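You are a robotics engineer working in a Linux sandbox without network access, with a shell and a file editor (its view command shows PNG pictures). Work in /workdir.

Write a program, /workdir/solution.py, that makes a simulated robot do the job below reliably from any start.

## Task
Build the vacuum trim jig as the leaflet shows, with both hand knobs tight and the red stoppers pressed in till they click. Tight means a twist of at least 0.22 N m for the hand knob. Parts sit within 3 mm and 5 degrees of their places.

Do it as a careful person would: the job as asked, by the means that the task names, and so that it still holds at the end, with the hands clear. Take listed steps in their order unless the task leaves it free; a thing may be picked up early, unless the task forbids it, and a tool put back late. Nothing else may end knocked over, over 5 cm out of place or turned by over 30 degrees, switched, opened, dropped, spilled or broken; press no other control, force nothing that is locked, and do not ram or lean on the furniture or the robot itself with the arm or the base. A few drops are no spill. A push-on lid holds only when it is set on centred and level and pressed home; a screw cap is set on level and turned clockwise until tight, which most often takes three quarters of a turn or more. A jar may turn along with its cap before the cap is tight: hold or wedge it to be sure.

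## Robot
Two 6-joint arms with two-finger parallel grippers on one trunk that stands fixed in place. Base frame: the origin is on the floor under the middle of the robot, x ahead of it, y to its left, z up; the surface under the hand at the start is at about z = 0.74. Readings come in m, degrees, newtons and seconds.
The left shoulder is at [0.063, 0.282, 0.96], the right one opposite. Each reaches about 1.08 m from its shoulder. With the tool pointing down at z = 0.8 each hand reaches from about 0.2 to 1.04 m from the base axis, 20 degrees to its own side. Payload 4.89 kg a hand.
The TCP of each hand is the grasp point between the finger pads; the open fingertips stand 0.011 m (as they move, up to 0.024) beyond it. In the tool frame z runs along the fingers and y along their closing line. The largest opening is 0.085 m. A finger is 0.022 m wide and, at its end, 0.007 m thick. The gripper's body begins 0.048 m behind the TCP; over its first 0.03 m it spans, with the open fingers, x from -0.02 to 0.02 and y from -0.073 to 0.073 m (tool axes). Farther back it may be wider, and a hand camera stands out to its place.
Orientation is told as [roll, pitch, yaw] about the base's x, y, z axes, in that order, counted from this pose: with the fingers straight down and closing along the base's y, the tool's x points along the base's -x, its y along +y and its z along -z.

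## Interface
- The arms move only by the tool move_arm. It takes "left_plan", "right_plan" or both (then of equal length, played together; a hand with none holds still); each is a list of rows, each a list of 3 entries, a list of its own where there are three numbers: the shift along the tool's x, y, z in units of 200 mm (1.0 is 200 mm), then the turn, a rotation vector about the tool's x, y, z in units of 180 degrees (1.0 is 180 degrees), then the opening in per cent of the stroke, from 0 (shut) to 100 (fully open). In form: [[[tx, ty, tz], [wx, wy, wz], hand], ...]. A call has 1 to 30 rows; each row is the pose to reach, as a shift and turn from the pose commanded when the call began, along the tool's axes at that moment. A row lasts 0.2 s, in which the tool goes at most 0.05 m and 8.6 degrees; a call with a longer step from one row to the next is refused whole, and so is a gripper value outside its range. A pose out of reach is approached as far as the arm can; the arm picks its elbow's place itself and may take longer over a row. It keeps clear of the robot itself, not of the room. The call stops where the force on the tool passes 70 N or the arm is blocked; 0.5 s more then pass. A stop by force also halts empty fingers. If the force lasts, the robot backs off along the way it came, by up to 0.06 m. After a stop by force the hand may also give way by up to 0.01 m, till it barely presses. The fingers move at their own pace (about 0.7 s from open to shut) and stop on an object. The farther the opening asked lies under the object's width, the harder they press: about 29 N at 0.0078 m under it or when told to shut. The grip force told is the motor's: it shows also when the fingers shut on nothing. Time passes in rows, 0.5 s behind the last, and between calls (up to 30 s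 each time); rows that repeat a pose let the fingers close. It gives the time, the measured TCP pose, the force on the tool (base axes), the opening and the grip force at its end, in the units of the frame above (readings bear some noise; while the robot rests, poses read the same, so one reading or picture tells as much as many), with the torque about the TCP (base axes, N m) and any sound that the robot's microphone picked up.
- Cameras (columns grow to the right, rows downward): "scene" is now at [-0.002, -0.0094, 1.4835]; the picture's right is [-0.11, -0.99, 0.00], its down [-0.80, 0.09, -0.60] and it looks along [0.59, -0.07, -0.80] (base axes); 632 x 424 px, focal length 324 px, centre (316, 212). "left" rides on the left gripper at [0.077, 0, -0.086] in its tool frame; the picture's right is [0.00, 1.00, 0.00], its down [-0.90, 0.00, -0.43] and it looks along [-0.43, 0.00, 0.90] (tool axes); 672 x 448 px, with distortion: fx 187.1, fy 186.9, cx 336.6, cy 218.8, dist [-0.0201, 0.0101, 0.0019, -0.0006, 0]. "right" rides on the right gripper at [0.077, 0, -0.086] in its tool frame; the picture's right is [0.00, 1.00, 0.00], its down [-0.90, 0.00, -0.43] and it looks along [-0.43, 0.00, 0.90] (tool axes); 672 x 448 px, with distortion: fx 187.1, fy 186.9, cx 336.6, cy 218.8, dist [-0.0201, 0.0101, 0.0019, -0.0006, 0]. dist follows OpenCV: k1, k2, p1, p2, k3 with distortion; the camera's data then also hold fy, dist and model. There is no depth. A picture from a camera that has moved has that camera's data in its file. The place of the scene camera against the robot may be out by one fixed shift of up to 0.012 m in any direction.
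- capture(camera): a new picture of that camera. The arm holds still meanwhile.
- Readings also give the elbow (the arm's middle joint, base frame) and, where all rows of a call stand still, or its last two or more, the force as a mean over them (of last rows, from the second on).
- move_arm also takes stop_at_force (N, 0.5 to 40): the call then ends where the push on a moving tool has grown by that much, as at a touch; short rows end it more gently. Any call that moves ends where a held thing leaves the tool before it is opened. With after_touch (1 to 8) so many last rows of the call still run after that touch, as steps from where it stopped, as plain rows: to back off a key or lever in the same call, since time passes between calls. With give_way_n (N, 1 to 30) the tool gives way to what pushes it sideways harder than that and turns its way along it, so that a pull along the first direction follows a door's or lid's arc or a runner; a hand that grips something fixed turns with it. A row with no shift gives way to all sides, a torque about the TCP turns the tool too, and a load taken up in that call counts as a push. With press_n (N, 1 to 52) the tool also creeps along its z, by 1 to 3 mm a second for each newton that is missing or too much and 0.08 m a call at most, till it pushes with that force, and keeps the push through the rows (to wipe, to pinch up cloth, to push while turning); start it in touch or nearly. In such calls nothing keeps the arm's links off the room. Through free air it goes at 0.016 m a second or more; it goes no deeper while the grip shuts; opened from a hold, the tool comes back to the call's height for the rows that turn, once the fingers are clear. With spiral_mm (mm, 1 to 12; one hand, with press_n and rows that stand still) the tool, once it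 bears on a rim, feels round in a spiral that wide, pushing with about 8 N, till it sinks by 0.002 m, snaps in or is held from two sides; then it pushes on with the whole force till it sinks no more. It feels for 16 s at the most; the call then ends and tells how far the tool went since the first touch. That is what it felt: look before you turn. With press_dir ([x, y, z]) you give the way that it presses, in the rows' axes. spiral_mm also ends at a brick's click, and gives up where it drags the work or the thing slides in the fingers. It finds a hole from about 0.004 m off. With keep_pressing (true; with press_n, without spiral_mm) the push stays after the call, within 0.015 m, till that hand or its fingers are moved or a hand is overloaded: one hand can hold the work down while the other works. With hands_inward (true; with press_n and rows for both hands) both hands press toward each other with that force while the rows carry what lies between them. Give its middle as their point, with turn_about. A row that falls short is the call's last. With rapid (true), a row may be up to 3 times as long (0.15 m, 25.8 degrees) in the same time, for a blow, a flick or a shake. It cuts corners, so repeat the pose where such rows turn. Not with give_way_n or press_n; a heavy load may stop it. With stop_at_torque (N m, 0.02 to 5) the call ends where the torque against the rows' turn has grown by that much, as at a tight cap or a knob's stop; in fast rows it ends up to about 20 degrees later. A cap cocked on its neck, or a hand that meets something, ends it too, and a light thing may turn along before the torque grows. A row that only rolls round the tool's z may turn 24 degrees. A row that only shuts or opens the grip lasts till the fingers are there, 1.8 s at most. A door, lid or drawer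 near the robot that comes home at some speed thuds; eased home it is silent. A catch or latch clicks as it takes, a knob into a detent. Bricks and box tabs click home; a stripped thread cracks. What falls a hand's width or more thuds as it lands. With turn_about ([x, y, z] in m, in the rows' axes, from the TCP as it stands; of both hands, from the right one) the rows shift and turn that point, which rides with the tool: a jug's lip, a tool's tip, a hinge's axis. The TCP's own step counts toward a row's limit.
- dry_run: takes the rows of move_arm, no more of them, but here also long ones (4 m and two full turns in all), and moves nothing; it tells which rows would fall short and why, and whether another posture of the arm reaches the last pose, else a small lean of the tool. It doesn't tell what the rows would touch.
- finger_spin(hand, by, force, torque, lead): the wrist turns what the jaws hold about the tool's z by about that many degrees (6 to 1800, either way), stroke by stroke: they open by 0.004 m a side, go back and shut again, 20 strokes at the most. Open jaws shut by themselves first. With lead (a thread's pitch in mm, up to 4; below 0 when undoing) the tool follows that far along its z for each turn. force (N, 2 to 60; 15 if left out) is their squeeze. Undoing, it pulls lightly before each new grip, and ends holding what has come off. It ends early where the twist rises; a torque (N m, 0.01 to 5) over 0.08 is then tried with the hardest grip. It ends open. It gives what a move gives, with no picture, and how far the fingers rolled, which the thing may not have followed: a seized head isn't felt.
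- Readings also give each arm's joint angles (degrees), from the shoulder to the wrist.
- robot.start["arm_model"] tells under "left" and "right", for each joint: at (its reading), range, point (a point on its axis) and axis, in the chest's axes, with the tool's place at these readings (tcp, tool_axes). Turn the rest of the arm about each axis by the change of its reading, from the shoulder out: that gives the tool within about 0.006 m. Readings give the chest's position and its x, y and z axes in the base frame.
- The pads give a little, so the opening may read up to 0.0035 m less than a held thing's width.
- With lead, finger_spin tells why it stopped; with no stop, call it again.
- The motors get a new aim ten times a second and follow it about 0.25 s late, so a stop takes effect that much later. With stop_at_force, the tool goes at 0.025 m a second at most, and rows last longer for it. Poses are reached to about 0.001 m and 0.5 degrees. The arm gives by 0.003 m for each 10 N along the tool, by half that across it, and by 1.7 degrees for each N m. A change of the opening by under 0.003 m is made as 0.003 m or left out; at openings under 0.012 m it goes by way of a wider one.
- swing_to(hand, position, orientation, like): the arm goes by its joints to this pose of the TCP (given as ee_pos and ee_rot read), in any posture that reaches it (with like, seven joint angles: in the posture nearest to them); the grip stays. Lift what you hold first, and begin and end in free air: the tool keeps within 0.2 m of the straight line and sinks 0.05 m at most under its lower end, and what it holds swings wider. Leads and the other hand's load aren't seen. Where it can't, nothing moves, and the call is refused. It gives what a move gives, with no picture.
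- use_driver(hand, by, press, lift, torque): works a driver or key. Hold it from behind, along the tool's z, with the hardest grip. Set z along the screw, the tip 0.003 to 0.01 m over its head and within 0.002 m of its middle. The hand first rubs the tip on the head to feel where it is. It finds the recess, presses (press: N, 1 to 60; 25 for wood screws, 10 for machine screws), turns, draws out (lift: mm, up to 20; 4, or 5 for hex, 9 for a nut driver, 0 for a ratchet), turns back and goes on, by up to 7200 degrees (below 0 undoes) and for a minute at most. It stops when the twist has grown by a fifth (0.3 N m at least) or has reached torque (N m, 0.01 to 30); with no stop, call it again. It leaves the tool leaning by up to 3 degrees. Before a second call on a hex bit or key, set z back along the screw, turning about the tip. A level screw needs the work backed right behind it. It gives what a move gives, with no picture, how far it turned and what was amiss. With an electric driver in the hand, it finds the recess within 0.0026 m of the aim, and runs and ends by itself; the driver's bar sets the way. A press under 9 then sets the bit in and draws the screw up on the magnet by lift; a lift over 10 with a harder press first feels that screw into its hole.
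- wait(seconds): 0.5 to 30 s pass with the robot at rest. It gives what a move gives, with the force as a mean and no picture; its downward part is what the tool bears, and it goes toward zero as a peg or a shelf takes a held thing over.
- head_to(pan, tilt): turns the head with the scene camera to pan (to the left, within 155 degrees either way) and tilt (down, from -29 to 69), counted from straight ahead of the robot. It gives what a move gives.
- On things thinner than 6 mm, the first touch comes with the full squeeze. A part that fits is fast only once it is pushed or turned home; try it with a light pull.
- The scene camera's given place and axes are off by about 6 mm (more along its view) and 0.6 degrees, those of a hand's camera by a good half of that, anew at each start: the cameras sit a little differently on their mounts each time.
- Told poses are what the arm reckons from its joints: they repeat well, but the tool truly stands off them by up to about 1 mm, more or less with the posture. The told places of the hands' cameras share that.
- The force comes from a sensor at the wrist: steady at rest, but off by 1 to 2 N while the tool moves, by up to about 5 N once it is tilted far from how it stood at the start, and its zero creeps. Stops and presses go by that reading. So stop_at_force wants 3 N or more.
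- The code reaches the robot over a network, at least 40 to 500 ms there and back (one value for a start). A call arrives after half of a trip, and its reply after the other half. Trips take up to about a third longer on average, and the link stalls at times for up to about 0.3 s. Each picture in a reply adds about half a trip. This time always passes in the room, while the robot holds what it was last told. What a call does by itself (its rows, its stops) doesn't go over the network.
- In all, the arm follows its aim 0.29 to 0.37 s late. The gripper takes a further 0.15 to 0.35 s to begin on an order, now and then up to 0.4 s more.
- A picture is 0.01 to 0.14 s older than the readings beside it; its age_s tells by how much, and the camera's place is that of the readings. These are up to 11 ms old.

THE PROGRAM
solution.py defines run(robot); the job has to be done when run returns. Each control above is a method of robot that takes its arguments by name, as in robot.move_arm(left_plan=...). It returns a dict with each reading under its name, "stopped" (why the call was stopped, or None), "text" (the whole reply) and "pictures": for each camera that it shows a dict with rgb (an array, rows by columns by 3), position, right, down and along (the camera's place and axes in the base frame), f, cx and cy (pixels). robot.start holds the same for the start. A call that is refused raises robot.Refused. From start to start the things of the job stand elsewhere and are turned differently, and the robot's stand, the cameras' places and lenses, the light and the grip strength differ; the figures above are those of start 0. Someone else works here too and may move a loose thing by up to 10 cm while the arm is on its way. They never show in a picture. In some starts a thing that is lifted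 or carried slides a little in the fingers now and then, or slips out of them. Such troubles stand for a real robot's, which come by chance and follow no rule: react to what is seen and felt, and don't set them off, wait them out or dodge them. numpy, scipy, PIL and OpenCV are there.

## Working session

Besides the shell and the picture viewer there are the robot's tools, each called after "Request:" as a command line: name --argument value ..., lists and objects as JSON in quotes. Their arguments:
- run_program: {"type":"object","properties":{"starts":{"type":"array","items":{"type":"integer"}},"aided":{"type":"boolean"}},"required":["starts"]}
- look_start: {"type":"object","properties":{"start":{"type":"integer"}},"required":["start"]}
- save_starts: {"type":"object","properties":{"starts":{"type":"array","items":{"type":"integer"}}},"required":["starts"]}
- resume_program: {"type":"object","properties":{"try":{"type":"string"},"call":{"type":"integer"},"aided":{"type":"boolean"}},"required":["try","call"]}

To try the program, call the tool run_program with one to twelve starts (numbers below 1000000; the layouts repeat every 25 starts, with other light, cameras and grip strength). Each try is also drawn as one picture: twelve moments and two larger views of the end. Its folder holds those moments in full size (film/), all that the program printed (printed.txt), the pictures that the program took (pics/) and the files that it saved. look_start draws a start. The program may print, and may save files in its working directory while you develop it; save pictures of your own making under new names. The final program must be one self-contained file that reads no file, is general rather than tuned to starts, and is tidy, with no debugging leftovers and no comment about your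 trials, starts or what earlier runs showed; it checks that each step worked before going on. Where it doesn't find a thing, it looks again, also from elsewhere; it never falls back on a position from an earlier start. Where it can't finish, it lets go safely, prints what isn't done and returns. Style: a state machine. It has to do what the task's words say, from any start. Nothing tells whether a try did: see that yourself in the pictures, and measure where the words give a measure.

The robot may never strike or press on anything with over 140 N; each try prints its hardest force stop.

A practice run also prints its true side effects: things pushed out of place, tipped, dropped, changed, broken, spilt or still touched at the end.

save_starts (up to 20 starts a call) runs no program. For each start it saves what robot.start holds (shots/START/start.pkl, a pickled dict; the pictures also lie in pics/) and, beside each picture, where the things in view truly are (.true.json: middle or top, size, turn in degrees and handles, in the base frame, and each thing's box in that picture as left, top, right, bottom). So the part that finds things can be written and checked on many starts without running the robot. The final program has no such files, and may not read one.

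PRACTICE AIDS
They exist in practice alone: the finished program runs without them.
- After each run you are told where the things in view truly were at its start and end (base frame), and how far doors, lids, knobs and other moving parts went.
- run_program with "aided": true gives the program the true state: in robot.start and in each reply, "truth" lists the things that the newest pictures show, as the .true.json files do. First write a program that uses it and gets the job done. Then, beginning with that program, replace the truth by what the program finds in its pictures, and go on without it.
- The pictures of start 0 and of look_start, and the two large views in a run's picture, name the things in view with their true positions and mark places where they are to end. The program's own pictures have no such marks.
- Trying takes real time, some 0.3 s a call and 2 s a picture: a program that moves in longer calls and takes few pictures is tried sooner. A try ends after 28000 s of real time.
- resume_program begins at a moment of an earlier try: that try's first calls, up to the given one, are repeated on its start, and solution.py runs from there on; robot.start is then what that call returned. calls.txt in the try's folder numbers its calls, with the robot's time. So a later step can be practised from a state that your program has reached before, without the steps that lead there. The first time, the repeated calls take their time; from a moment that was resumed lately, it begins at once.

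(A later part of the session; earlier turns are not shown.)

View /workdir/runs/002_start1/pics/000_scene.png

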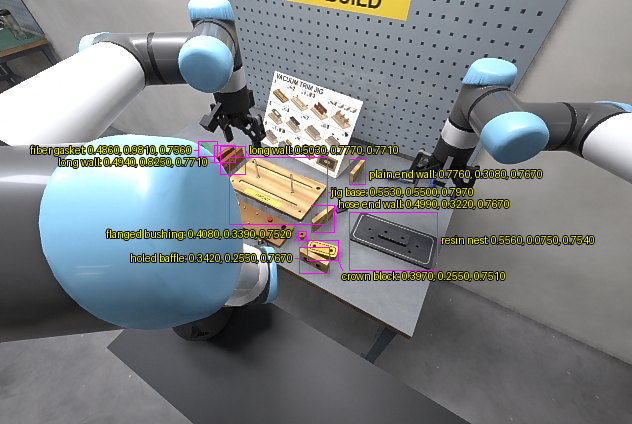

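```bash
cd /workdir; mkdir -p tools view; cat > tools/survey.py <<'E'
import json,glob,numpy as np,pickle
from PIL import Image
for s in range(28):
    T={}
    for c in ['scene','left','right']:
        for t in json.load(open(f'shots/{s}/pics/000_{c}.true.json'))['things']:
            T[(t['name'],tuple(t['centre']))]=t
    d=pickle.load(open(f'shots/{s}/start.pkl','rb'))
    b=[t for t in T.values() if t['name']=='jig base']
    print('== start',s,'head',d['head pan, tilt'],'L',d['left_ee_pos'],'R',d['right_ee_pos'],'chest',d['chest position'])
    if not b: print('no base'); continue
    b=b[0]; a=np.radians(b['yaw']); R=np.array([[np.cos(a),np.sin(a)],[-np.sin(a),np.cos(a)]])
    for t in sorted(T.values(),key=lambda t:t['name']):
        p=R@(np.array(t['centre'][:2])-b['centre'][:2])
        print(f"  {t['name']:16s} {t['centre']} yaw {t['yaw']:6.0f} tilt {t['tilt']:3d} z {t['foot_top_z']} rel {p.round(3)} {(t['yaw']-b['yaw']+180)%360-180:.0f}", t['size'], {k:v for k,v in t.items() if k not in('name','centre','size','yaw','tilt','foot_top_z','box')} or '')
E
python3 tools/survey.py > view/survey.txt; head -120 view/survey.txt; grep -E "== |jig base" view/survey.txt
python3 - <<'E'
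from PIL import Image
for k in range(0,24,6):
    W=Image.new('RGB',(632*3,424*2))
    for i in range(6):
        W.paste(Image.open(f'/workdir/shots/{k+i}/pics/000_scene.png'),((i%3)*632,(i//3)*424))
    W.save(f'/workdir/view/sc{k}.png')
E
```

```text
== start 0 head [-6.4, 53.3] L [0.7184, 0.2992, 0.9864] R [0.5577, -0.3456, 0.9927] chest [-0.0002, -0.0001, 0.96]
  crown block      [0.513, -0.05, 0.751] yaw   -132 tilt   0 z [0.74, 0.762] rel [ 0.272 -0.155] 3 [0.096, 0.042, 0.022] 
  dowel pin        [0.69, 0.244, 0.757] yaw    -81 tilt   0 z [0.74, 0.774] rel [-0.061 -0.238] 54 [0.01, 0.01, 0.034] 
  dowel pin        [0.815, 0.312, 0.757] yaw    -36 tilt   0 z [0.74, 0.774] rel [-0.197 -0.197] 99 [0.01, 0.01, 0.034] 
  fiber gasket     [1.074, 0.363, 0.756] yaw    -48 tilt   0 z [0.754, 0.758] rel [-0.416 -0.05 ] 87 [0.26, 0.12, 0.004] 
  flanged bushing  [0.562, 0.107, 0.752] yaw    157 tilt   0 z [0.74, 0.764] rel [ 0.127 -0.231] -68 [0.024, 0.024, 0.024] 
  holed baffle     [0.656, -0.186, 0.767] yaw    143 tilt   0 z [0.74, 0.795] rel [0.267 0.042] -82 [0.015, 0.097, 0.055] 
  hose end wall    [0.809, -0.329, 0.767] yaw    124 tilt   0 z [0.74, 0.795] rel [0.26  0.252] -101 [0.037, 0.097, 0.055] 
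  jig base         [0.815, 0.033, 0.797] yaw   -135 tilt   0 z [0.74, 0.853] rel [0. 0.] 0 [0.35, 0.19, 0.113] 
  long wall        [1.017, 0.231, 0.771] yaw    130 tilt   0 z [0.74, 0.803] rel [-0.283  0.003] -95 [0.26, 0.016, 0.063] 
  long wall        [0.97, 0.194, 0.771] yaw    131 tilt   0 z [0.74, 0.803] rel [-0.223 -0.004] -94 [0.26, 0.016, 0.063] 
  plain end wall   [0.705, -0.23, 0.767] yaw    -81 tilt   0 z [0.74, 0.795] rel [0.264 0.108] 54 [0.015, 0.097, 0.055] 
  resin nest       [0.451, -0.245, 0.754] yaw    109 tilt   0 z [0.74, 0.768] rel [ 0.454 -0.061] -116 [0.27, 0.128, 0.028] 
  spacer ring      [0.783, 0.273, 0.764] yaw   -126 tilt   0 z [0.759, 0.769] rel [-0.147 -0.192] 9 [0.022, 0.022, 0.01] 
  spacer ring      [0.833, 0.246, 0.764] yaw   -132 tilt   0 z [0.759, 0.769] rel [-0.163 -0.138] 3 [0.022, 0.022, 0.01] 
  tooling ball     [0.545, 0.017, 0.748] yaw    130 tilt  92 z [0.738, 0.758] rel [ 0.202 -0.18 ] -95 [0.016, 0.016, 0.04] 
  tooling ball     [0.501, 0.046, 0.76] yaw    -36 tilt   0 z [0.74, 0.78] rel [ 0.213 -0.231] 99 [0.016, 0.016, 0.04] 
== start 1 head [29.9, 50.7] L [0.4018, 0.5041, 1.0683] R [0.5597, 0.0266, 1.0065] chest [-0.0, -0.0001, 0.9599]
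  crown block      [0.397, 0.255, 0.751] yaw    -78 tilt   0 z [0.74, 0.762] rel [ 0.295 -0.156] 12 [0.096, 0.042, 0.022] 
  dowel pin        [0.488, 0.749, 0.757] yaw     22 tilt   0 z [0.74, 0.774] rel [-0.199 -0.065] 112 [0.01, 0.01, 0.034] 
  dowel pin        [0.416, 0.743, 0.757] yaw      7 tilt   0 z [0.74, 0.774] rel [-0.193 -0.137] 97 [0.01, 0.01, 0.034] 
  fiber gasket     [0.486, 0.981, 0.756] yaw    -22 tilt   0 z [0.754, 0.758] rel [-0.431 -0.067] 68 [0.26, 0.12, 0.004] 
  flanged bushing  [0.408, 0.339, 0.752] yaw    137 tilt   0 z [0.74, 0.764] rel [ 0.211 -0.145] -133 [0.024, 0.024, 0.024] 
  holed baffle     [0.342, 0.255, 0.767] yaw     -1 tilt   0 z [0.74, 0.795] rel [ 0.295 -0.211] 89 [0.015, 0.097, 0.055] 
  hose end wall    [0.499, 0.322, 0.767] yaw     74 tilt   0 z [0.74, 0.795] rel [ 0.228 -0.054] 164 [0.037, 0.097, 0.055] 
  jig base         [0.553, 0.55, 0.797] yaw    -90 tilt   0 z [0.74, 0.853] rel [0. 0.] 0 [0.35, 0.19, 0.113] 
  long wall        [0.494, 0.825, 0.771] yaw     -6 tilt   0 z [0.74, 0.803] rel [-0.275 -0.059] 84 [0.26, 0.016, 0.063] 
  long wall        [0.503, 0.777, 0.771] yaw      0 tilt   0 z [0.74, 0.803] rel [-0.227 -0.05 ] 90 [0.26, 0.016, 0.063] 
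  plain end wall   [0.776, 0.308, 0.767] yaw     87 tilt   0 z [0.74, 0.795] rel [0.242 0.223] 177 [0.015, 0.097, 0.055] 
  resin nest       [0.556, 0.075, 0.754] yaw    -85 tilt   0 z [0.74, 0.768] rel [0.475 0.003] 5 [0.27, 0.128, 0.028] 
  spacer ring      [0.358, 0.706, 0.764] yaw    106 tilt   0 z [0.759, 0.769] rel [-0.156 -0.195] -164 [0.022, 0.022, 0.01] 
  spacer ring      [0.4, 0.612, 0.764] yaw   -168 tilt   0 z [0.759, 0.769] rel [-0.062 -0.153] -78 [0.022, 0.022, 0.01] 
  tooling ball     [0.357, 0.634, 0.765] yaw    -90 tilt   0 z [0.745, 0.785] rel [-0.084 -0.196] 0 [0.016, 0.016, 0.04] 
  tooling ball     [0.306, 0.62, 0.76] yaw    -24 tilt   0 z [0.74, 0.78] rel [-0.07  -0.247] 66 [0.016, 0.016, 0.04] 
== start 2 head [-3.8, 54.3] L [0.6338, 0.3145, 1.0404] R [0.6456, -0.175, 1.0246] chest [-0.0001, -0.0, 0.96]
  crown block      [0.526, 0.056, 0.751] yaw   -112 tilt   0 z [0.74, 0.762] rel [ 0.238 -0.17 ] 23 [0.096, 0.042, 0.022] 
  dowel pin        [0.899, 0.47, 0.757] yaw    -58 tilt   0 z [0.74, 0.774] rel [-0.318 -0.199] 77 [0.01, 0.01, 0.034] 
  dowel pin        [0.856, 0.328, 0.757] yaw    178 tilt   0 z [0.74, 0.774] rel [-0.187 -0.129] -47 [0.01, 0.01, 0.034] 
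  fiber gasket     [1.098, 0.415, 0.756] yaw    -50 tilt   0 z [0.754, 0.758] rel [-0.42 -0.02] 85 [0.26, 0.12, 0.004] 
  flanged bushing  [0.443, 0.084, 0.752] yaw   -139 tilt   0 z [0.74, 0.764] rel [ 0.277 -0.249] -4 [0.024, 0.024, 0.024] 
  holed baffle     [0.664, -0.089, 0.767] yaw    142 tilt   0 z [0.74, 0.795] rel [0.243 0.03 ] -83 [0.015, 0.097, 0.055] 
  hose end wall    [0.599, -0.034, 0.767] yaw    132 tilt   0 z [0.74, 0.795] rel [ 0.25  -0.055] -93 [0.037, 0.097, 0.055] 
  jig base         [0.815, 0.104, 0.797] yaw   -135 tilt   0 z [0.74, 0.853] rel [0. 0.] 0 [0.35, 0.19, 0.113] 
  long wall        [1.001, 0.35, 0.771] yaw    -50 tilt   0 z [0.74, 0.803] rel [-0.305 -0.042] 85 [0.26, 0.016, 0.063] 
  long wall        [0.967, 0.279, 0.771] yaw    -43 tilt   0 z [0.74, 0.803] rel [-0.231 -0.016] 92 [0.26, 0.016, 0.063] 
  plain end wall   [0.691, -0.159, 0.767] yaw    -42 tilt   0 z [0.74, 0.795] rel [0.274 0.098] 93 [0.015, 0.097, 0.055] 
  resin nest       [0.438, -0.18, 0.754] yaw   -100 tilt   0 z [0.74, 0.768] rel [ 0.467 -0.066] 35 [0.27, 0.128, 0.028] 
  spacer ring      [0.955, 0.464, 0.75] yaw    -59 tilt  90 z [0.736, 0.765] rel [-0.354 -0.156] 76 [0.022, 0.022, 0.01] 
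  spacer ring      [0.591, 0.212, 0.745] yaw    -26 tilt   0 z [0.74, 0.75] rel [ 0.082 -0.235] 109 [0.022, 0.022, 0.01] 
  tooling ball     [0.837, 0.397, 0.76] yaw     87 tilt   0 z [0.74, 0.78] rel [-0.223 -0.192] -138 [0.016, 0.016, 0.04] 
  tooling ball     [0.632, 0.25, 0.76] yaw     32 tilt   0 z [0.74, 0.78] rel [ 0.026 -0.233] 167 [0.016, 0.016, 0.04] 
== start 3 head [-5.8, 50.8] L [0.6507, 0.2176, 1.0176] R [0.6453, -0.4808, 1.0331] chest [0.0, -0.0002, 0.9599]
  crown block      [0.54, -0.092, 0.751] yaw    -14 tilt   0 z [0.74, 0.762] rel [-0.225  0.214] -62 [0.096, 0.042, 0.022] 
  dowel pin        [0.811, 0.283, 0.757] yaw     84 tilt   0 z [0.74, 0.774] rel [0.235 0.263] 36 [0.01, 0.01, 0.034] 
  dowel pin        [0.859, 0.124, 0.757] yaw    136 tilt   0 z [0.74, 0.774] rel [0.149 0.121] 88 [0.01, 0.01, 0.034] 
  fiber gasket     [1.102, 0.272, 0.756] yaw    -39 tilt   0 z [0.754, 0.758] rel [0.422 0.039] -87 [0.26, 0.12, 0.004] 
  flanged bushing  [0.706, -0.229, 0.752] yaw    154 tilt   0 z [0.74, 0.764] rel [-0.215 -0.001] 106 [0.024, 0.024, 0.024] 
  flanged bushing  [0.756, 0.039, 0.752] yaw    -34 tilt   0 z [0.74, 0.764] rel [0.017 0.141] -82 [0.024, 0.024, 0.024] 
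  holed baffle     [0.562, -0.236, 0.767] yaw   -108 tilt   0 z [0.74, 0.795] rel [-0.317  0.101] -156 [0.015, 0.097, 0.055] 
  hose end wall    [0.666, -0.384, 0.767] yaw     43 tilt   0 z [0.74, 0.795] rel [-0.357 -0.075] -5 [0.037, 0.097, 0.055] 
  jig base         [0.849, -0.068, 0.797] yaw     48 tilt   0 z [0.74, 0.853] rel [0. 0.] 0 [0.35, 0.19, 0.113] 
  long wall        [1.004, 0.191, 0.771] yaw    -43 tilt   0 z [0.74, 0.803] rel [0.296 0.058] -91 [0.26, 0.016, 0.063] 
  long wall        [1.0, 0.099, 0.771] yaw    -54 tilt   0 z [0.74, 0.803] rel [ 0.225 -0.   ] -102 [0.26, 0.016, 0.063] 
  plain end wall   [0.728, -0.314, 0.767] yaw    128 tilt   0 z [0.74, 0.795] rel [-0.264 -0.075] 80 [0.015, 0.097, 0.055] 
  resin nest       [0.441, -0.279, 0.754] yaw    -47 tilt   0 z [0.74, 0.768] rel [-0.43   0.162] -95 [0.27, 0.128, 0.028] 
  spacer ring      [0.764, 0.193, 0.764] yaw    -17 tilt   0 z [0.759, 0.769] rel [0.137 0.238] -65 [0.022, 0.022, 0.01] 
  tooling ball     [0.832, 0.246, 0.76] yaw    161 tilt   0 z [0.74, 0.78] rel [0.222 0.223] 113 [0.016, 0.016, 0.04] 
  tooling ball     [0.865, 0.33, 0.76] yaw   -120 tilt   0 z [0.74, 0.78] rel [0.306 0.254] -168 [0.016, 0.016, 0.04] 
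== start 4 head [26.5, 53.3] L [0.3495, 0.899, 1.0609] R [0.472, 0.0432, 1.0136] chest [0.0, 0.0001, 0.9597]
  crown block      [0.347, 0.226, 0.751] yaw     69 tilt   0 z [0.74, 0.762] rel [ 0.274 -0.206] 159 [0.096, 0.042, 0.022] 
  dowel pin        [0.526, 0.765, 0.757] yaw    137 tilt   0 z [0.74, 0.774] rel [-0.265 -0.027] -133 [0.01, 0.01, 0.034] 
  dowel pin        [0.437, 0.607, 0.757] yaw    -76 tilt   0 z [0.74, 0.774] rel [-0.107 -0.116] 14 [0.01, 0.01, 0.034] 
  fiber gasket     [0.611, 0.936, 0.756] yaw      8 tilt   0 z [0.754, 0.758] rel [-0.436  0.058] 98 [0.26, 0.12, 0.004] 
  flanged bushing  [0.415, 0.279, 0.752] yaw   -166 tilt   0 z [0.74, 0.764] rel [ 0.221 -0.138] -76 [0.024, 0.024, 0.024] 
  holed baffle     [0.683, 0.414, 0.767] yaw    173 tilt   0 z [0.74, 0.795] rel [0.086 0.13 ] -97 [0.015, 0.097, 0.055] 
  hose end wall    [0.512, 0.221, 0.767] yaw    115 tilt   0 z [0.74, 0.795] rel [ 0.279 -0.041] -155 [0.037, 0.097, 0.055] 
  jig base         [0.553, 0.5, 0.797] yaw    -90 tilt   0 z [0.74, 0.853] rel [0. 0.] 0 [0.35, 0.19, 0.113] 
  long wall        [0.529, 0.802, 0.771] yaw     -2 tilt   0 z [0.74, 0.803] rel [-0.302 -0.024] 88 [0.26, 0.016, 0.063] 
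  long wall        [0.503, 0.727, 0.771] yaw      0 tilt   0 z [0.74, 0.803] rel [-0.227 -0.05 ] 90 [0.26, 0.016, 0.063] 
  plain end wall   [0.654, 0.208, 0.767] yaw     12 tilt   0 z [0.74, 0.795] rel [0.292 0.101] 102 [0.015, 0.097, 0.055] 
  resin nest       [0.576, 0.025, 0.754] yaw    179 tilt   0 z [0.74, 0.768] rel [0.475 0.023] -91 [0.27, 0.128, 0.028] 
  spacer ring      [0.34, 0.717, 0.745] yaw     93 tilt   0 z [0.74, 0.75] rel [-0.217 -0.213] -177 [0.022, 0.022, 0.01] 
  spacer ring      [0.679, 0.528, 0.745] yaw   -131 tilt   0 z [0.74, 0.75] rel [-0.028  0.126] -41 [0.022, 0.022, 0.01] 
  tooling ball     [0.314, 0.776, 0.76] yaw     -7 tilt   0 z [0.74, 0.78] rel [-0.276 -0.239] 83 [0.016, 0.016, 0.04] 
  tooling ball     [0.5, 0.698, 0.76] yaw    -88 tilt   0 z [0.74, 0.78] rel [-0.198 -0.053] 2 [0.016, 0.016, 0.04] 
== start 5 head [4.6, 52.1] L [0.6115, 0.3312, 1.0225] R [0.6514, -0.1707, 0.9966] chest [-0.0001, -0.0001, 0.96]
  crown block      [0.538, 0.119, 0.751] yaw     76 tilt   0 z [0.74, 0.762] rel [ 0.235 -0.207] -149 [0.096, 0.042, 0.022] 
  dowel pin        [0.769, 0.407, 0.757] yaw    172 tilt   0 z [0.74, 0.774] rel [-0.132 -0.247] -53 [0.01, 0.01, 0.034] 
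  dowel pin        [0.698, 0.327, 0.757] yaw    -85 tilt   0 z [0.74, 0.774] rel [-0.025 -0.241] 50 [0.01, 0.01, 0.034] 
  fiber gasket     [1.099, 0.472, 0.756] yaw    -46 tilt   0 z [0.754, 0.758] rel [-0.411 -0.06 ] 89 [0.26, 0.12, 0.004] 
  flanged bushing  [0.596, 0.216, 0.752] yaw     36 tilt   0 z [0.74, 0.764] rel [ 0.126 -0.235] 171 [0.024, 0.024, 0.024] 
  flanged bushing  [0.661, 0.301, 0.752] yaw     58 tilt   0 z [0.74, 0.764] rel [ 0.02  -0.249] -167 [0.024, 0.024, 0.024] 
  holed baffle     [0.693, -0.214, 0.767] yaw    -15 tilt   0 z [0.74, 0.795] rel [0.361 0.138] 120 [0.015, 0.097, 0.055] 
  hose end wall    [0.61, -0.027, 0.767] yaw   -131 tilt   0 z [0.74, 0.795] rel [ 0.288 -0.053] 4 [0.037, 0.097, 0.055] 
  jig base         [0.851, 0.139, 0.797] yaw   -135 tilt   0 z [0.74, 0.853] rel [0. 0.] 0 [0.35, 0.19, 0.113] 
  long wall        [0.987, 0.431, 0.771] yaw    -51 tilt   0 z [0.74, 0.803] rel [-0.303 -0.11 ] 84 [0.26, 0.016, 0.063] 
  long wall        [0.931, 0.388, 0.771] yaw    -46 tilt   0 z [0.74, 0.803] rel [-0.233 -0.12 ] 89 [0.26, 0.016, 0.063] 
  plain end wall   [0.723, -0.094, 0.767] yaw   -127 tilt   0 z [0.74, 0.795] rel [0.255 0.074] 8 [0.015, 0.097, 0.055] 
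  resin nest       [0.46, -0.143, 0.754] yaw    -24 tilt   0 z [0.74, 0.768] rel [ 0.476 -0.077] 111 [0.27, 0.128, 0.028] 
  spacer ring      [0.643, 0.15, 0.764] yaw    -81 tilt   0 z [0.759, 0.769] rel [ 0.139 -0.155] 54 [0.022, 0.022, 0.01] 
  tooling ball     [0.709, 0.366, 0.76] yaw     85 tilt   0 z [0.74, 0.78] rel [-0.06  -0.261] -140 [0.016, 0.016, 0.04] 
  tooling ball     [0.817, 0.261, 0.756] yaw   -142 tilt  45 z [0.735, 0.777] rel [-0.062 -0.11 ] -7 [0.016, 0.016, 0.04] 
== start 6 head [2.2, 51.5] L [0.5804, 0.3388, 1.0011] R [0.5163, -0.2175, 1.0732] chest [0.0001, 0.0001, 0.96]
  crown block      [0.531, -0.036, 0.751] yaw   -135 tilt   0 z [0.74, 0.762] rel [ 0.25  -0.152] 0 [0.096, 0.042, 0.022] 
  dowel pin        [0.643, 0.221, 0.757] yaw    -23 tilt   0 z [0.74, 0.774] rel [-0.011 -0.255] 112 [0.01, 0.01, 0.034] 
  dowel pin        [0.764, 0.314, 0.757] yaw     93 tilt   0 z [0.74, 0.774] rel [-0.163 -0.235] -132 [0.01, 0.01, 0.034] 
  fiber gasket     [1.045, 0.394, 0.756] yaw    -58 tilt   0 z [0.754, 0.758] rel [-0.418 -0.093] 77 [0.26, 0.12, 0.004] 
  flanged bushing  [0.559, 0.104, 0.752] yaw   -114 tilt   0 z [0.74, 0.764] rel [ 0.131 -0.231] 21 [0.024, 0.024, 0.024] 
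  holed baffle     [0.985, -0.022, 0.767] yaw    118 tilt   0 z [0.74, 0.795] rel [-0.081  0.159] -107 [0.015, 0.097, 0.055] 
  hose end wall    [0.596, -0.107, 0.767] yaw   -133 tilt   0 z [0.74, 0.795] rel [ 0.254 -0.056] 2 [0.037, 0.097, 0.055] 
  jig base         [0.815, 0.033, 0.797] yaw   -135 tilt   0 z [0.74, 0.853] rel [0. 0.] 0 [0.35, 0.19, 0.113] 
  long wall        [0.994, 0.276, 0.771] yaw    -48 tilt   0 z [0.74, 0.803] rel [-0.298 -0.045] 87 [0.26, 0.016, 0.063] 
  long wall        [0.91, 0.254, 0.771] yaw    -55 tilt   0 z [0.74, 0.803] rel [-0.223 -0.089] 80 [0.26, 0.016, 0.063] 
  plain end wall   [0.727, -0.217, 0.767] yaw   -130 tilt   0 z [0.74, 0.795] rel [0.239 0.115] 5 [0.015, 0.097, 0.055] 
  resin nest       [0.488, -0.243, 0.754] yaw    -44 tilt   0 z [0.74, 0.768] rel [ 0.426 -0.036] 91 [0.27, 0.128, 0.028] 
  spacer ring      [0.734, 0.219, 0.764] yaw    -84 tilt   0 z [0.759, 0.769] rel [-0.074 -0.189] 51 [0.022, 0.022, 0.01] 
  spacer ring      [0.764, 0.247, 0.764] yaw     59 tilt   0 z [0.759, 0.769] rel [-0.115 -0.187] -166 [0.022, 0.022, 0.01] 
  tooling ball     [0.869, 0.389, 0.76] yaw    -91 tilt   0 z [0.74, 0.78] rel [-0.29  -0.214] 44 [0.016, 0.016, 0.04] 
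  tooling ball     [0.628, 0.178, 0.76] yaw     28 tilt   0 z [0.74, 0.78] rel [ 0.03  -0.235] 163 [0.016, 0.016, 0.04] 
== start 7 head [-1.2, 50.5] L [0.5343, 0.4161, 1.089] R [0.549, -0.1105, 1.0743] chest [-0.0, -0.0, 0.9599]
== start 0 head [-6.4, 53.3] L [0.7184, 0.2992, 0.9864] R [0.5577, -0.3456, 0.9927] chest [-0.0002, -0.0001, 0.96]
  jig base         [0.815, 0.033, 0.797] yaw   -135 tilt   0 z [0.74, 0.853] rel [0. 0.] 0 [0.35, 0.19, 0.113] 
== start 1 head [29.9, 50.7] L [0.4018, 0.5041, 1.0683] R [0.5597, 0.0266, 1.0065] chest [-0.0, -0.0001, 0.9599]
  jig base         [0.553, 0.55, 0.797] yaw    -90 tilt   0 z [0.74, 0.853] rel [0. 0.] 0 [0.35, 0.19, 0.113] 
== start 2 head [-3.8, 54.3] L [0.6338, 0.3145, 1.0404] R [0.6456, -0.175, 1.0246] chest [-0.0001, -0.0, 0.96]
  jig base         [0.815, 0.104, 0.797] yaw   -135 tilt   0 z [0.74, 0.853] rel [0. 0.] 0 [0.35, 0.19, 0.113] 
== start 3 head [-5.8, 50.8] L [0.6507, 0.2176, 1.0176] R [0.6453, -0.4808, 1.0331] chest [0.0, -0.0002, 0.9599]
  jig base         [0.849, -0.068, 0.797] yaw     48 tilt   0 z [0.74, 0.853] rel [0. 0.] 0 [0.35, 0.19, 0.113] 
== start 4 head [26.5, 53.3] L [0.3495, 0.899, 1.0609] R [0.472, 0.0432, 1.0136] chest [0.0, 0.0001, 0.9597]
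  jig base         [0.553, 0.5, 0.797] yaw    -90 tilt   0 z [0.74, 0.853] rel [0. 0.] 0 [0.35, 0.19, 0.113] 
== start 5 head [4.6, 52.1] L [0.6115, 0.3312, 1.0225] R [0.6514, -0.1707, 0.9966] chest [-0.0001, -0.0001, 0.96]
  jig base         [0.851, 0.139, 0.797] yaw   -135 tilt   0 z [0.74, 0.853] rel [0. 0.] 0 [0.35, 0.19, 0.113] 
== start 6 head [2.2, 51.5] L [0.5804, 0.3388, 1.0011] R [0.5163, -0.2175, 1.0732] chest [0.0001, 0.0001, 0.96]
  jig base         [0.815, 0.033, 0.797] yaw   -135 tilt   0 z [0.74, 0.853] rel [0. 0.] 0 [0.35, 0.19, 0.113] 
== start 7 head [-1.2, 50.5] L [0.5343, 0.4161, 1.089] R [0.549, -0.1105, 1.0743] chest [-0.0, -0.0, 0.9599]
  jig base         [0.851, 0.139, 0.797] yaw   -135 tilt   0 z [0.74, 0.853] rel [0. 0.] 0 [0.35, 0.19, 0.113] 
== start 8 head [-6.1, 51.5] L [0.5342, 0.1692, 0.9853] R [0.6357, -0.2556, 1.077] chest [-0.0002, -0.0001, 0.96]
  jig base         [0.815, 0.033, 0.797] yaw   -135 tilt   0 z [0.74, 0.853] rel [0. 0.] 0 [0.35, 0.19, 0.113] 
== start 9 head [19.8, 56.2] L [0.5809, 0.3088, 1.0732] R [0.6727, -0.2801, 0.9945] chest [0.0, 0.0, 0.9602]
  jig base         [0.553, 0.2, 0.797] yaw    -90 tilt   0 z [0.74, 0.853] rel [0. 0.] 0 [0.35, 0.19, 0.113] 
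== start 10 head [10.1, 57.8] L [0.5301, 0.1833, 1.0572] R [0.5323, -0.1763, 1.0578] chest [0.0001, 0.0001, 0.9602]
  jig base         [0.503, 0.15, 0.797] yaw    -90 tilt   0 z [0.74, 0.853] rel [0. 0.] 0 [0.35, 0.19, 0.113] 
== start 11 head [7.6, 52.9] L [0.6443, 0.3413, 1.0711] R [0.5329, -0.173, 1.0555] chest [0.0001, 0.0001, 0.96]
  jig base         [0.603, 0.15, 0.797] yaw    -90 tilt   0 z [0.74, 0.853] rel [0. 0.] 0 [0.35, 0.19, 0.113] 
== start 12 head [-7.3, 53.3] L [0.6186, 0.3113, 1.0626] R [0.6697, -0.3545, 1.0104] chest [-0.0, 0.0002, 0.9599]
  jig base         [0.815, 0.033, 0.797] yaw   -135 tilt   0 z [0.74, 0.853] rel [0. 0.] 0 [0.35, 0.19, 0.113] 
== start 13 head [-4.4, 52.2] L [0.5213, 0.2059, 1.0655] R [0.5774, -0.1462, 1.0722] chest [0.0, 0.0001, 0.9602]
  jig base         [0.815, 0.104, 0.797] yaw   -135 tilt   0 z [0.74, 0.853] rel [0. 0.] 0 [0.35, 0.19, 0.113] 
== start 14 head [-2.0, 54.8] L [0.6928, 0.2443, 1.0265] R [0.6447, -0.3825, 1.0124] chest [0.0001, 0.0001, 0.9599]
  jig base         [0.553, 0.0, 0.797] yaw    -90 tilt   0 z [0.74, 0.853] rel [0. 0.] 0 [0.35, 0.19, 0.113] 
== start 15 head [-3.0, 54.7] L [0.6554, 0.3485, 1.0566] R [0.5416, -0.1479, 0.9966] chest [0.0001, 0.0, 0.9598]
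  jig base         [0.815, 0.104, 0.797] yaw   -135 tilt   0 z [0.74, 0.853] rel [0. 0.] 0 [0.35, 0.19, 0.113] 
== start 16 head [-14.0, 47.1] L [0.5901, 0.1129, 1.0159] R [0.5461, -0.2915, 1.0117] chest [0.0001, -0.0001, 0.9596]
  jig base         [0.851, -0.073, 0.797] yaw   -135 tilt   0 z [0.74, 0.853] rel [0. 0.] 0 [0.35, 0.19, 0.113] 
== start 17 head [4.8, 50.5] L [0.5226, 0.3093, 1.0891] R [0.5338, -0.1704, 1.0312] chest [0.0, -0.0, 0.96]
  jig base         [0.815, 0.104, 0.797] yaw   -135 tilt   0 z [0.74, 0.853] rel [0. 0.] 0 [0.35, 0.19, 0.113] 
== start 18 head [-2.4, 53.0] L [0.5173, 0.2158, 1.0667] R [0.5158, -0.2195, 1.024] chest [0.0001, 0.0, 0.9601]
  jig base         [0.815, 0.104, 0.797] yaw   -135 tilt   0 z [0.74, 0.853] rel [0. 0.] 0 [0.35, 0.19, 0.113] 
== start 19 head [2.0, 52.9] L [0.5365, 0.1633, 1.049] R [0.6978, -0.2889, 1.043] chest [0.0, -0.0001, 0.96]
  jig base         [0.603, 0.05, 0.797] yaw    -90 tilt   0 z [0.74, 0.853] rel [0. 0.] 0 [0.35, 0.19, 0.113] 
== start 20 head [8.7, 57.8] L [0.5953, 0.2834, 1.0308] R [0.6544, -0.2335, 1.0853] chest [0.0001, 0.0002, 0.96]
  jig base         [0.503, 0.15, 0.797] yaw    -90 tilt   0 z [0.74, 0.853] rel [0. 0.] 0 [0.35, 0.19, 0.113] 
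== start 21 head [0.7, 52.4] L [0.3963, 0.5962, 1.0172] R [0.514, -0.224, 1.083] chest [-0.0001, -0.0, 0.9598]
  jig base         [0.851, 0.068, 0.797] yaw   -135 tilt   0 z [0.74, 0.853] rel [0. 0.] 0 [0.35, 0.19, 0.113] 
== start 22 head [-0.2, 52.2] L [0.5257, 0.1927, 1.0617] R [0.5109, -0.2289, 1.0475] chest [0.0002, 0.0001, 0.96]
  jig base         [0.815, 0.104, 0.797] yaw   -135 tilt   0 z [0.74, 0.853] rel [0. 0.] 0 [0.35, 0.19, 0.113] 
== start 23 head [-2.4, 53.4] L [0.6328, 0.2951, 0.9929] R [0.5245, -0.1979, 1.0314] chest [-0.0, -0.0001, 0.96]
  jig base         [0.815, 0.104, 0.797] yaw   -135 tilt   0 z [0.74, 0.853] rel [0. 0.] 0 [0.35, 0.19, 0.113] 
== start 24 head [-7.1, 49.4] L [0.6537, 0.2796, 0.9915] R [0.6339, -0.265, 1.0677] chest [-0.0002, 0.0, 0.9598]
  jig base         [0.851, -0.002, 0.797] yaw   -135 tilt   0 z [0.74, 0.853] rel [0. 0.] 0 [0.35, 0.19, 0.113] 
== start 25 head [-8.3, 52.5] L [0.5486, 0.2378, 1.0171] R [0.6217, -0.2521, 1.0046] chest [-0.0, -0.0001, 0.9601]
  jig base         [0.815, 0.033, 0.797] yaw   -135 tilt   0 z [0.74, 0.853] rel [0. 0.] 0 [0.35, 0.19, 0.113] 
== start 26 head [29.8, 42.6] L [0.208, 0.916, 1.0901] R [0.5563, 0.0705, 1.0372] chest [0.0001, 0.0, 0.9599]
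  jig base         [0.553, 0.55, 0.797] yaw    -90 tilt   0 z [0.74, 0.853] rel [0. 0.] 0 [0.35, 0.19, 0.113] 
== start 27 head [-1.2, 53.6] L [0.6651, 0.4521, 1.0279] R [0.5309, -0.1804, 0.9886] chest [-0.0001, 0.0, 0.9599]
  jig base         [0.815, 0.104, 0.797] yaw   -135 tilt   0 z [0.74, 0.853] rel [0. 0.] 0 [0.35, 0.19, 0.113] 
```

View /workdir/view/sc0.png

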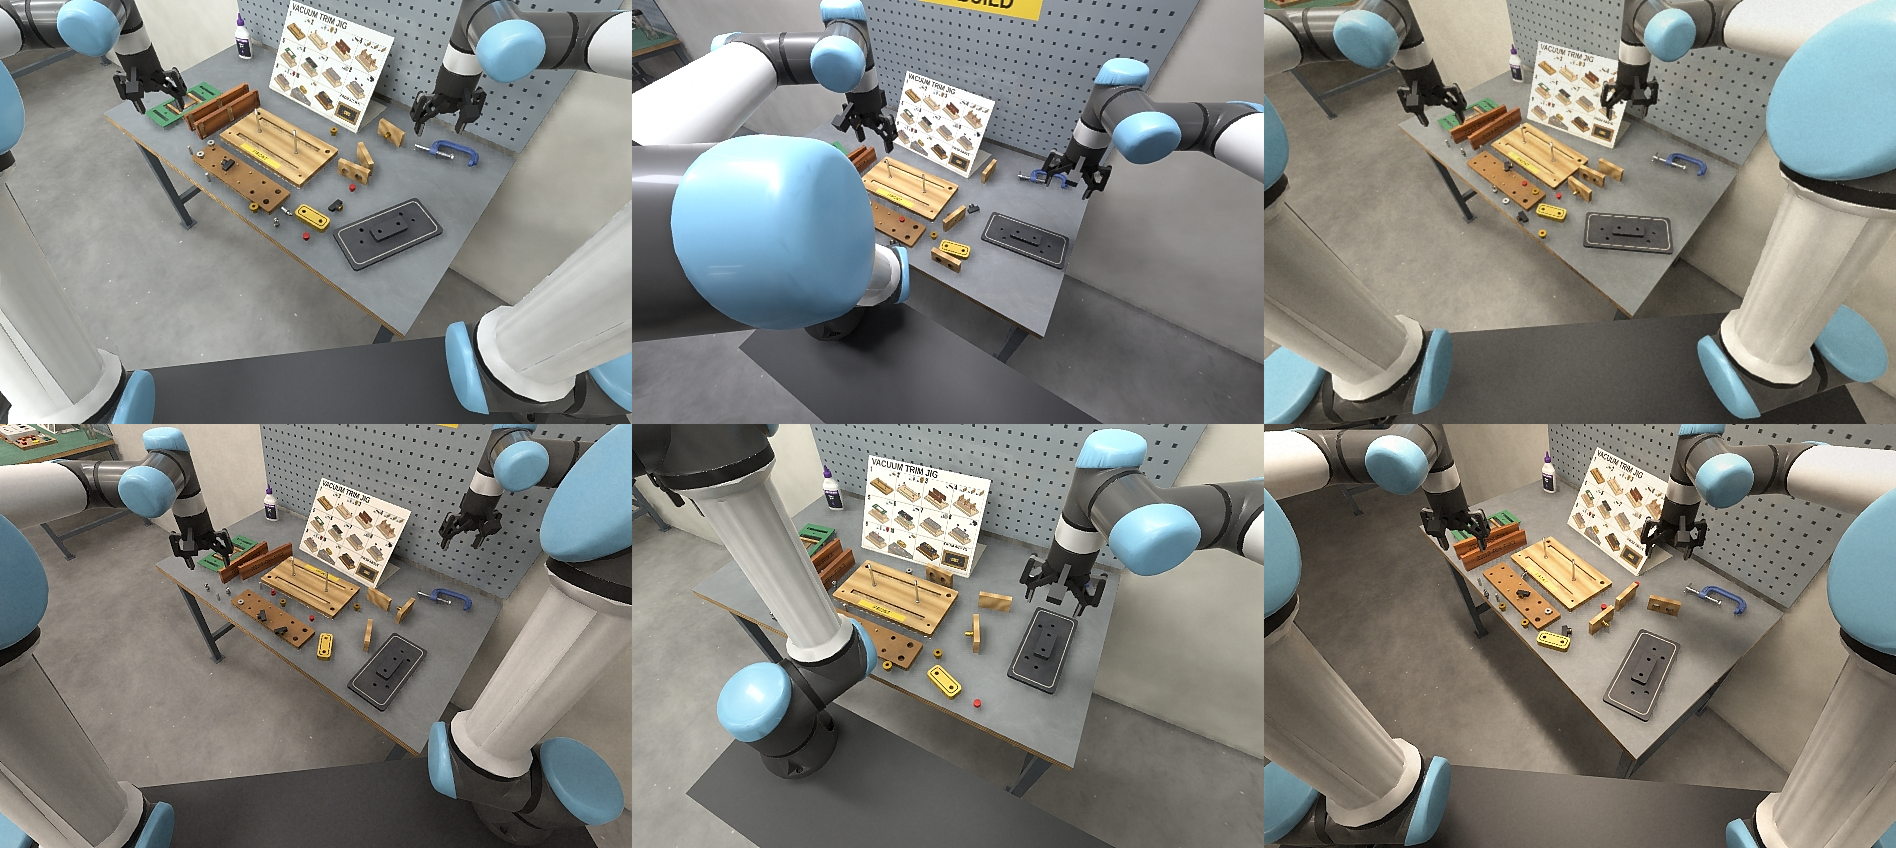

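View /workdir/view/sc6.png

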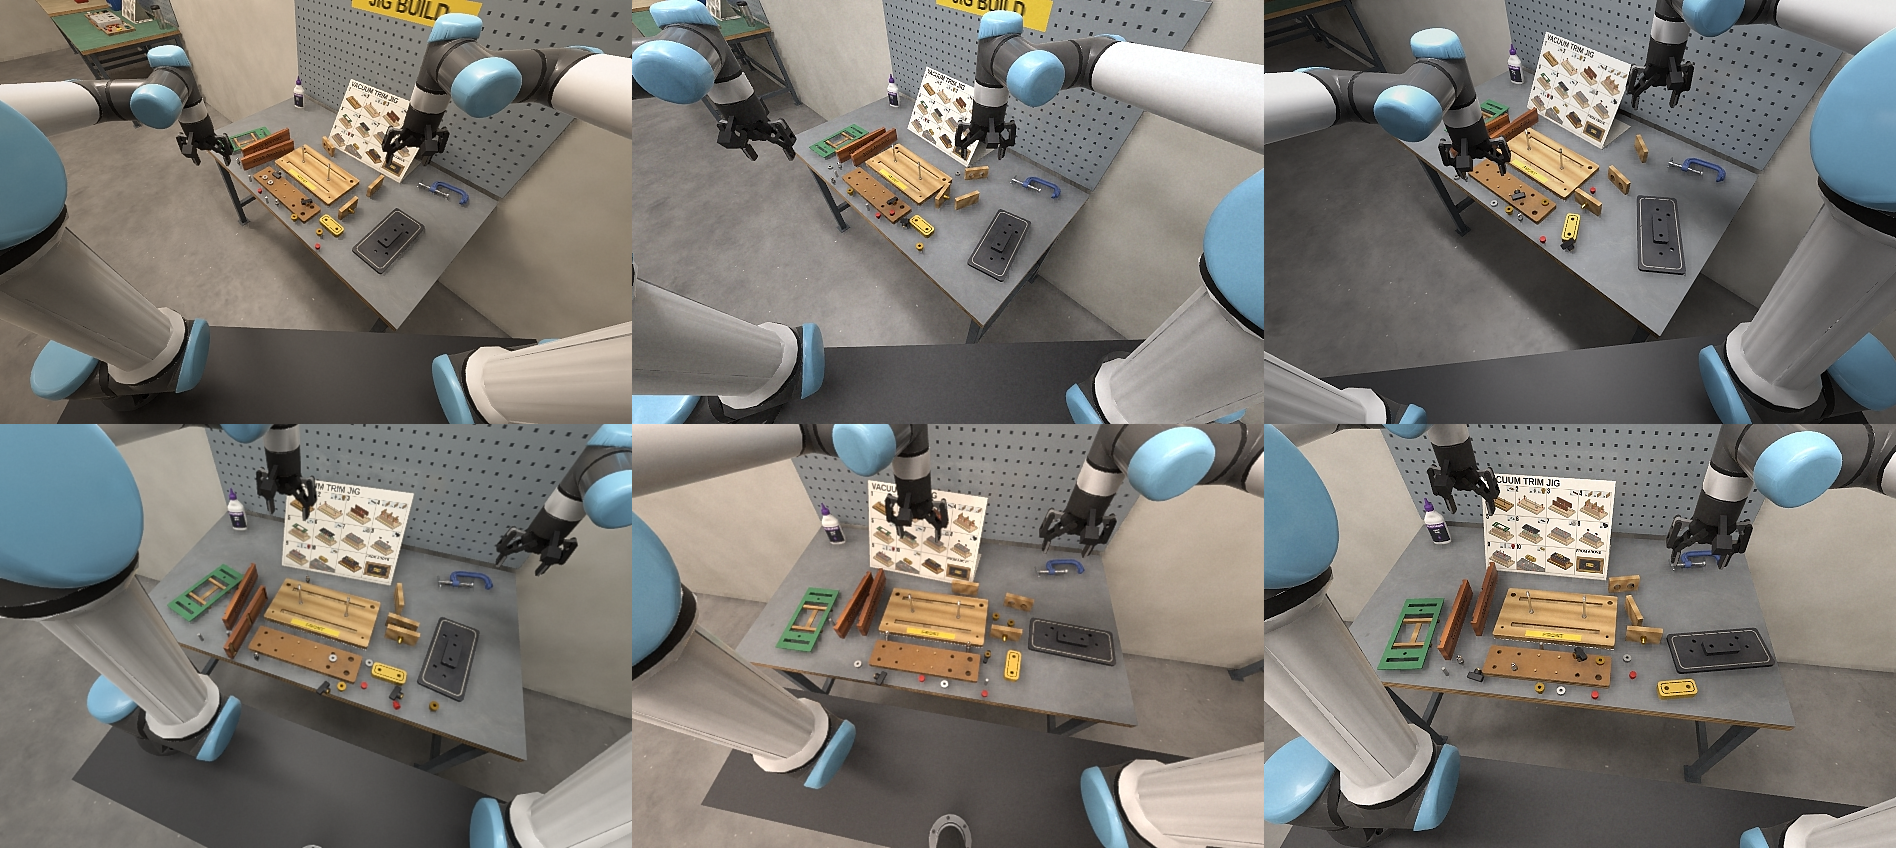

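```bash
cd /workdir; sed -n '/== start 10/,/== start 11/p' view/survey.txt; cat shots/10/pics/000_scene.json; grep -vE "tilt   0" view/survey.txt | grep -v "==" ; python3 -c "
from PIL import Image
Image.open('shots/10/pics/000_scene.png').crop((100,0,560,330)).resize((1380,990),Image.LANCZOS).save('view/a.png')"
```

```text
== start 10 head [10.1, 57.8] L [0.5301, 0.1833, 1.0572] R [0.5323, -0.1763, 1.0578] chest [0.0001, 0.0001, 0.9602]
  crown block      [0.358, -0.122, 0.751] yaw     -5 tilt   0 z [0.74, 0.762] rel [ 0.272 -0.145] 85 [0.096, 0.042, 0.022] 
  dowel pin        [0.289, -0.047, 0.757] yaw     79 tilt   0 z [0.74, 0.774] rel [ 0.197 -0.214] 169 [0.01, 0.01, 0.034] 
  dowel pin        [0.416, 0.493, 0.757] yaw     30 tilt   0 z [0.74, 0.774] rel [-0.343 -0.087] 120 [0.01, 0.01, 0.034] 
  fiber gasket     [0.425, 0.58, 0.756] yaw      2 tilt   0 z [0.754, 0.758] rel [-0.43  -0.078] 92 [0.26, 0.12, 0.004] 
  flanged bushing  [0.514, -0.11, 0.752] yaw   -111 tilt   0 z [0.74, 0.764] rel [0.26  0.011] -21 [0.024, 0.024, 0.024] 
  holed baffle     [0.6, -0.13, 0.767] yaw    171 tilt   0 z [0.74, 0.795] rel [0.28  0.097] -99 [0.015, 0.097, 0.055] 
  hose end wall    [0.452, -0.091, 0.767] yaw    178 tilt   0 z [0.74, 0.795] rel [ 0.241 -0.051] -92 [0.037, 0.097, 0.055] 
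  jig base         [0.503, 0.15, 0.797] yaw    -90 tilt   0 z [0.74, 0.853] rel [0. 0.] 0 [0.35, 0.19, 0.113] 
  long wall        [0.498, 0.432, 0.771] yaw     -5 tilt   0 z [0.74, 0.803] rel [-0.282 -0.005] 85 [0.26, 0.016, 0.063] 
  long wall        [0.521, 0.379, 0.771] yaw      2 tilt   0 z [0.74, 0.803] rel [-0.229  0.018] 92 [0.26, 0.016, 0.063] 
  plain end wall   [0.637, 0.065, 0.767] yaw     -3 tilt   0 z [0.74, 0.795] rel [0.085 0.134] 87 [0.015, 0.097, 0.055] 
  resin nest       [0.484, -0.31, 0.754] yaw     86 tilt   0 z [0.74, 0.768] rel [ 0.46  -0.019] 176 [0.27, 0.128, 0.028] 
  spacer ring      [0.285, 0.355, 0.745] yaw    157 tilt   0 z [0.74, 0.75] rel [-0.205 -0.218] -113 [0.022, 0.022, 0.01] 
  spacer ring      [0.265, 0.076, 0.745] yaw   -143 tilt   0 z [0.74, 0.75] rel [ 0.074 -0.238] -53 [0.022, 0.022, 0.01] 
  tooling ball     [0.397, 0.021, 0.758] yaw     34 tilt  34 z [0.736, 0.781] rel [ 0.129 -0.106] 124 [0.016, 0.016, 0.04] 
  tooling ball     [0.393, 0.291, 0.757] yaw     65 tilt  43 z [0.734, 0.779] rel [-0.141 -0.11 ] 155 [0.016, 0.016, 0.04] 
== start 11 head [7.6, 52.9] L [0.6443, 0.3413, 1.0711] R [0.5329, -0.173, 1.0555] chest [0.0001, 0.0001, 0.96]
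{"position": [-0.0086, 0.0138, 1.4771], "right": [0.1751, -0.9846, 0.0], "down": [-0.833, -0.1481, -0.5331], "along": [0.5249, 0.0933, -0.846], "f": 250.9, "cx": 316.0, "cy": 212.0, "age_s": 0.033}  tooling ball     [0.545, 0.017, 0.748] yaw    130 tilt  92 z [0.738, 0.758] rel [ 0.202 -0.18 ] -95 [0.016, 0.016, 0.04] 
  spacer ring      [0.955, 0.464, 0.75] yaw    -59 tilt  90 z [0.736, 0.765] rel [-0.354 -0.156] 76 [0.022, 0.022, 0.01] 
  tooling ball     [0.817, 0.261, 0.756] yaw   -142 tilt  45 z [0.735, 0.777] rel [-0.062 -0.11 ] -7 [0.016, 0.016, 0.04] 
  tooling ball     [0.397, 0.021, 0.758] yaw     34 tilt  34 z [0.736, 0.781] rel [ 0.129 -0.106] 124 [0.016, 0.016, 0.04] 
  tooling ball     [0.393, 0.291, 0.757] yaw     65 tilt  43 z [0.734, 0.779] rel [-0.141 -0.11 ] 155 [0.016, 0.016, 0.04] 
  tooling ball     [0.8, 0.261, 0.765] yaw     13 tilt   4 z [0.744, 0.786] rel [-0.1   -0.122] 148 [0.016, 0.016, 0.04] 
  dowel pin        [0.313, -0.113, 0.745] yaw    -72 tilt  90 z [0.738, 0.752] rel [ 0.113 -0.24 ] 18 [0.01, 0.01, 0.034] 
  tooling ball     [0.412, 0.176, 0.765] yaw     71 tilt   5 z [0.744, 0.786] rel [-0.176 -0.141] 161 [0.016, 0.016, 0.04] 
  tooling ball     [0.698, -0.069, 0.756] yaw   -129 tilt  45 z [0.735, 0.777] rel [ 0.105 -0.111] 6 [0.016, 0.016, 0.04] 
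  flanged bushing  [0.57, 0.198, 0.75] yaw     37 tilt  77 z [0.732, 0.768] rel [ 0.107 -0.24 ] 172 [0.024, 0.024, 0.024] 
  tooling ball     [0.79, 0.235, 0.756] yaw     -9 tilt  45 z [0.734, 0.778] rel [-0.075 -0.11 ] 126 [0.016, 0.016, 0.04] 
  flanged bushing  [0.608, 0.09, 0.75] yaw   -104 tilt  77 z [0.732, 0.768] rel [ 0.107 -0.237] 31 [0.024, 0.024, 0.024] 
  tooling ball     [0.545, 0.017, 0.748] yaw    130 tilt  92 z [0.738, 0.758] rel [ 0.202 -0.18 ] -95 [0.016, 0.016, 0.04] 
  spacer ring      [0.955, 0.464, 0.75] yaw    -59 tilt  90 z [0.736, 0.765] rel [-0.354 -0.156] 76 [0.022, 0.022, 0.01] 
```

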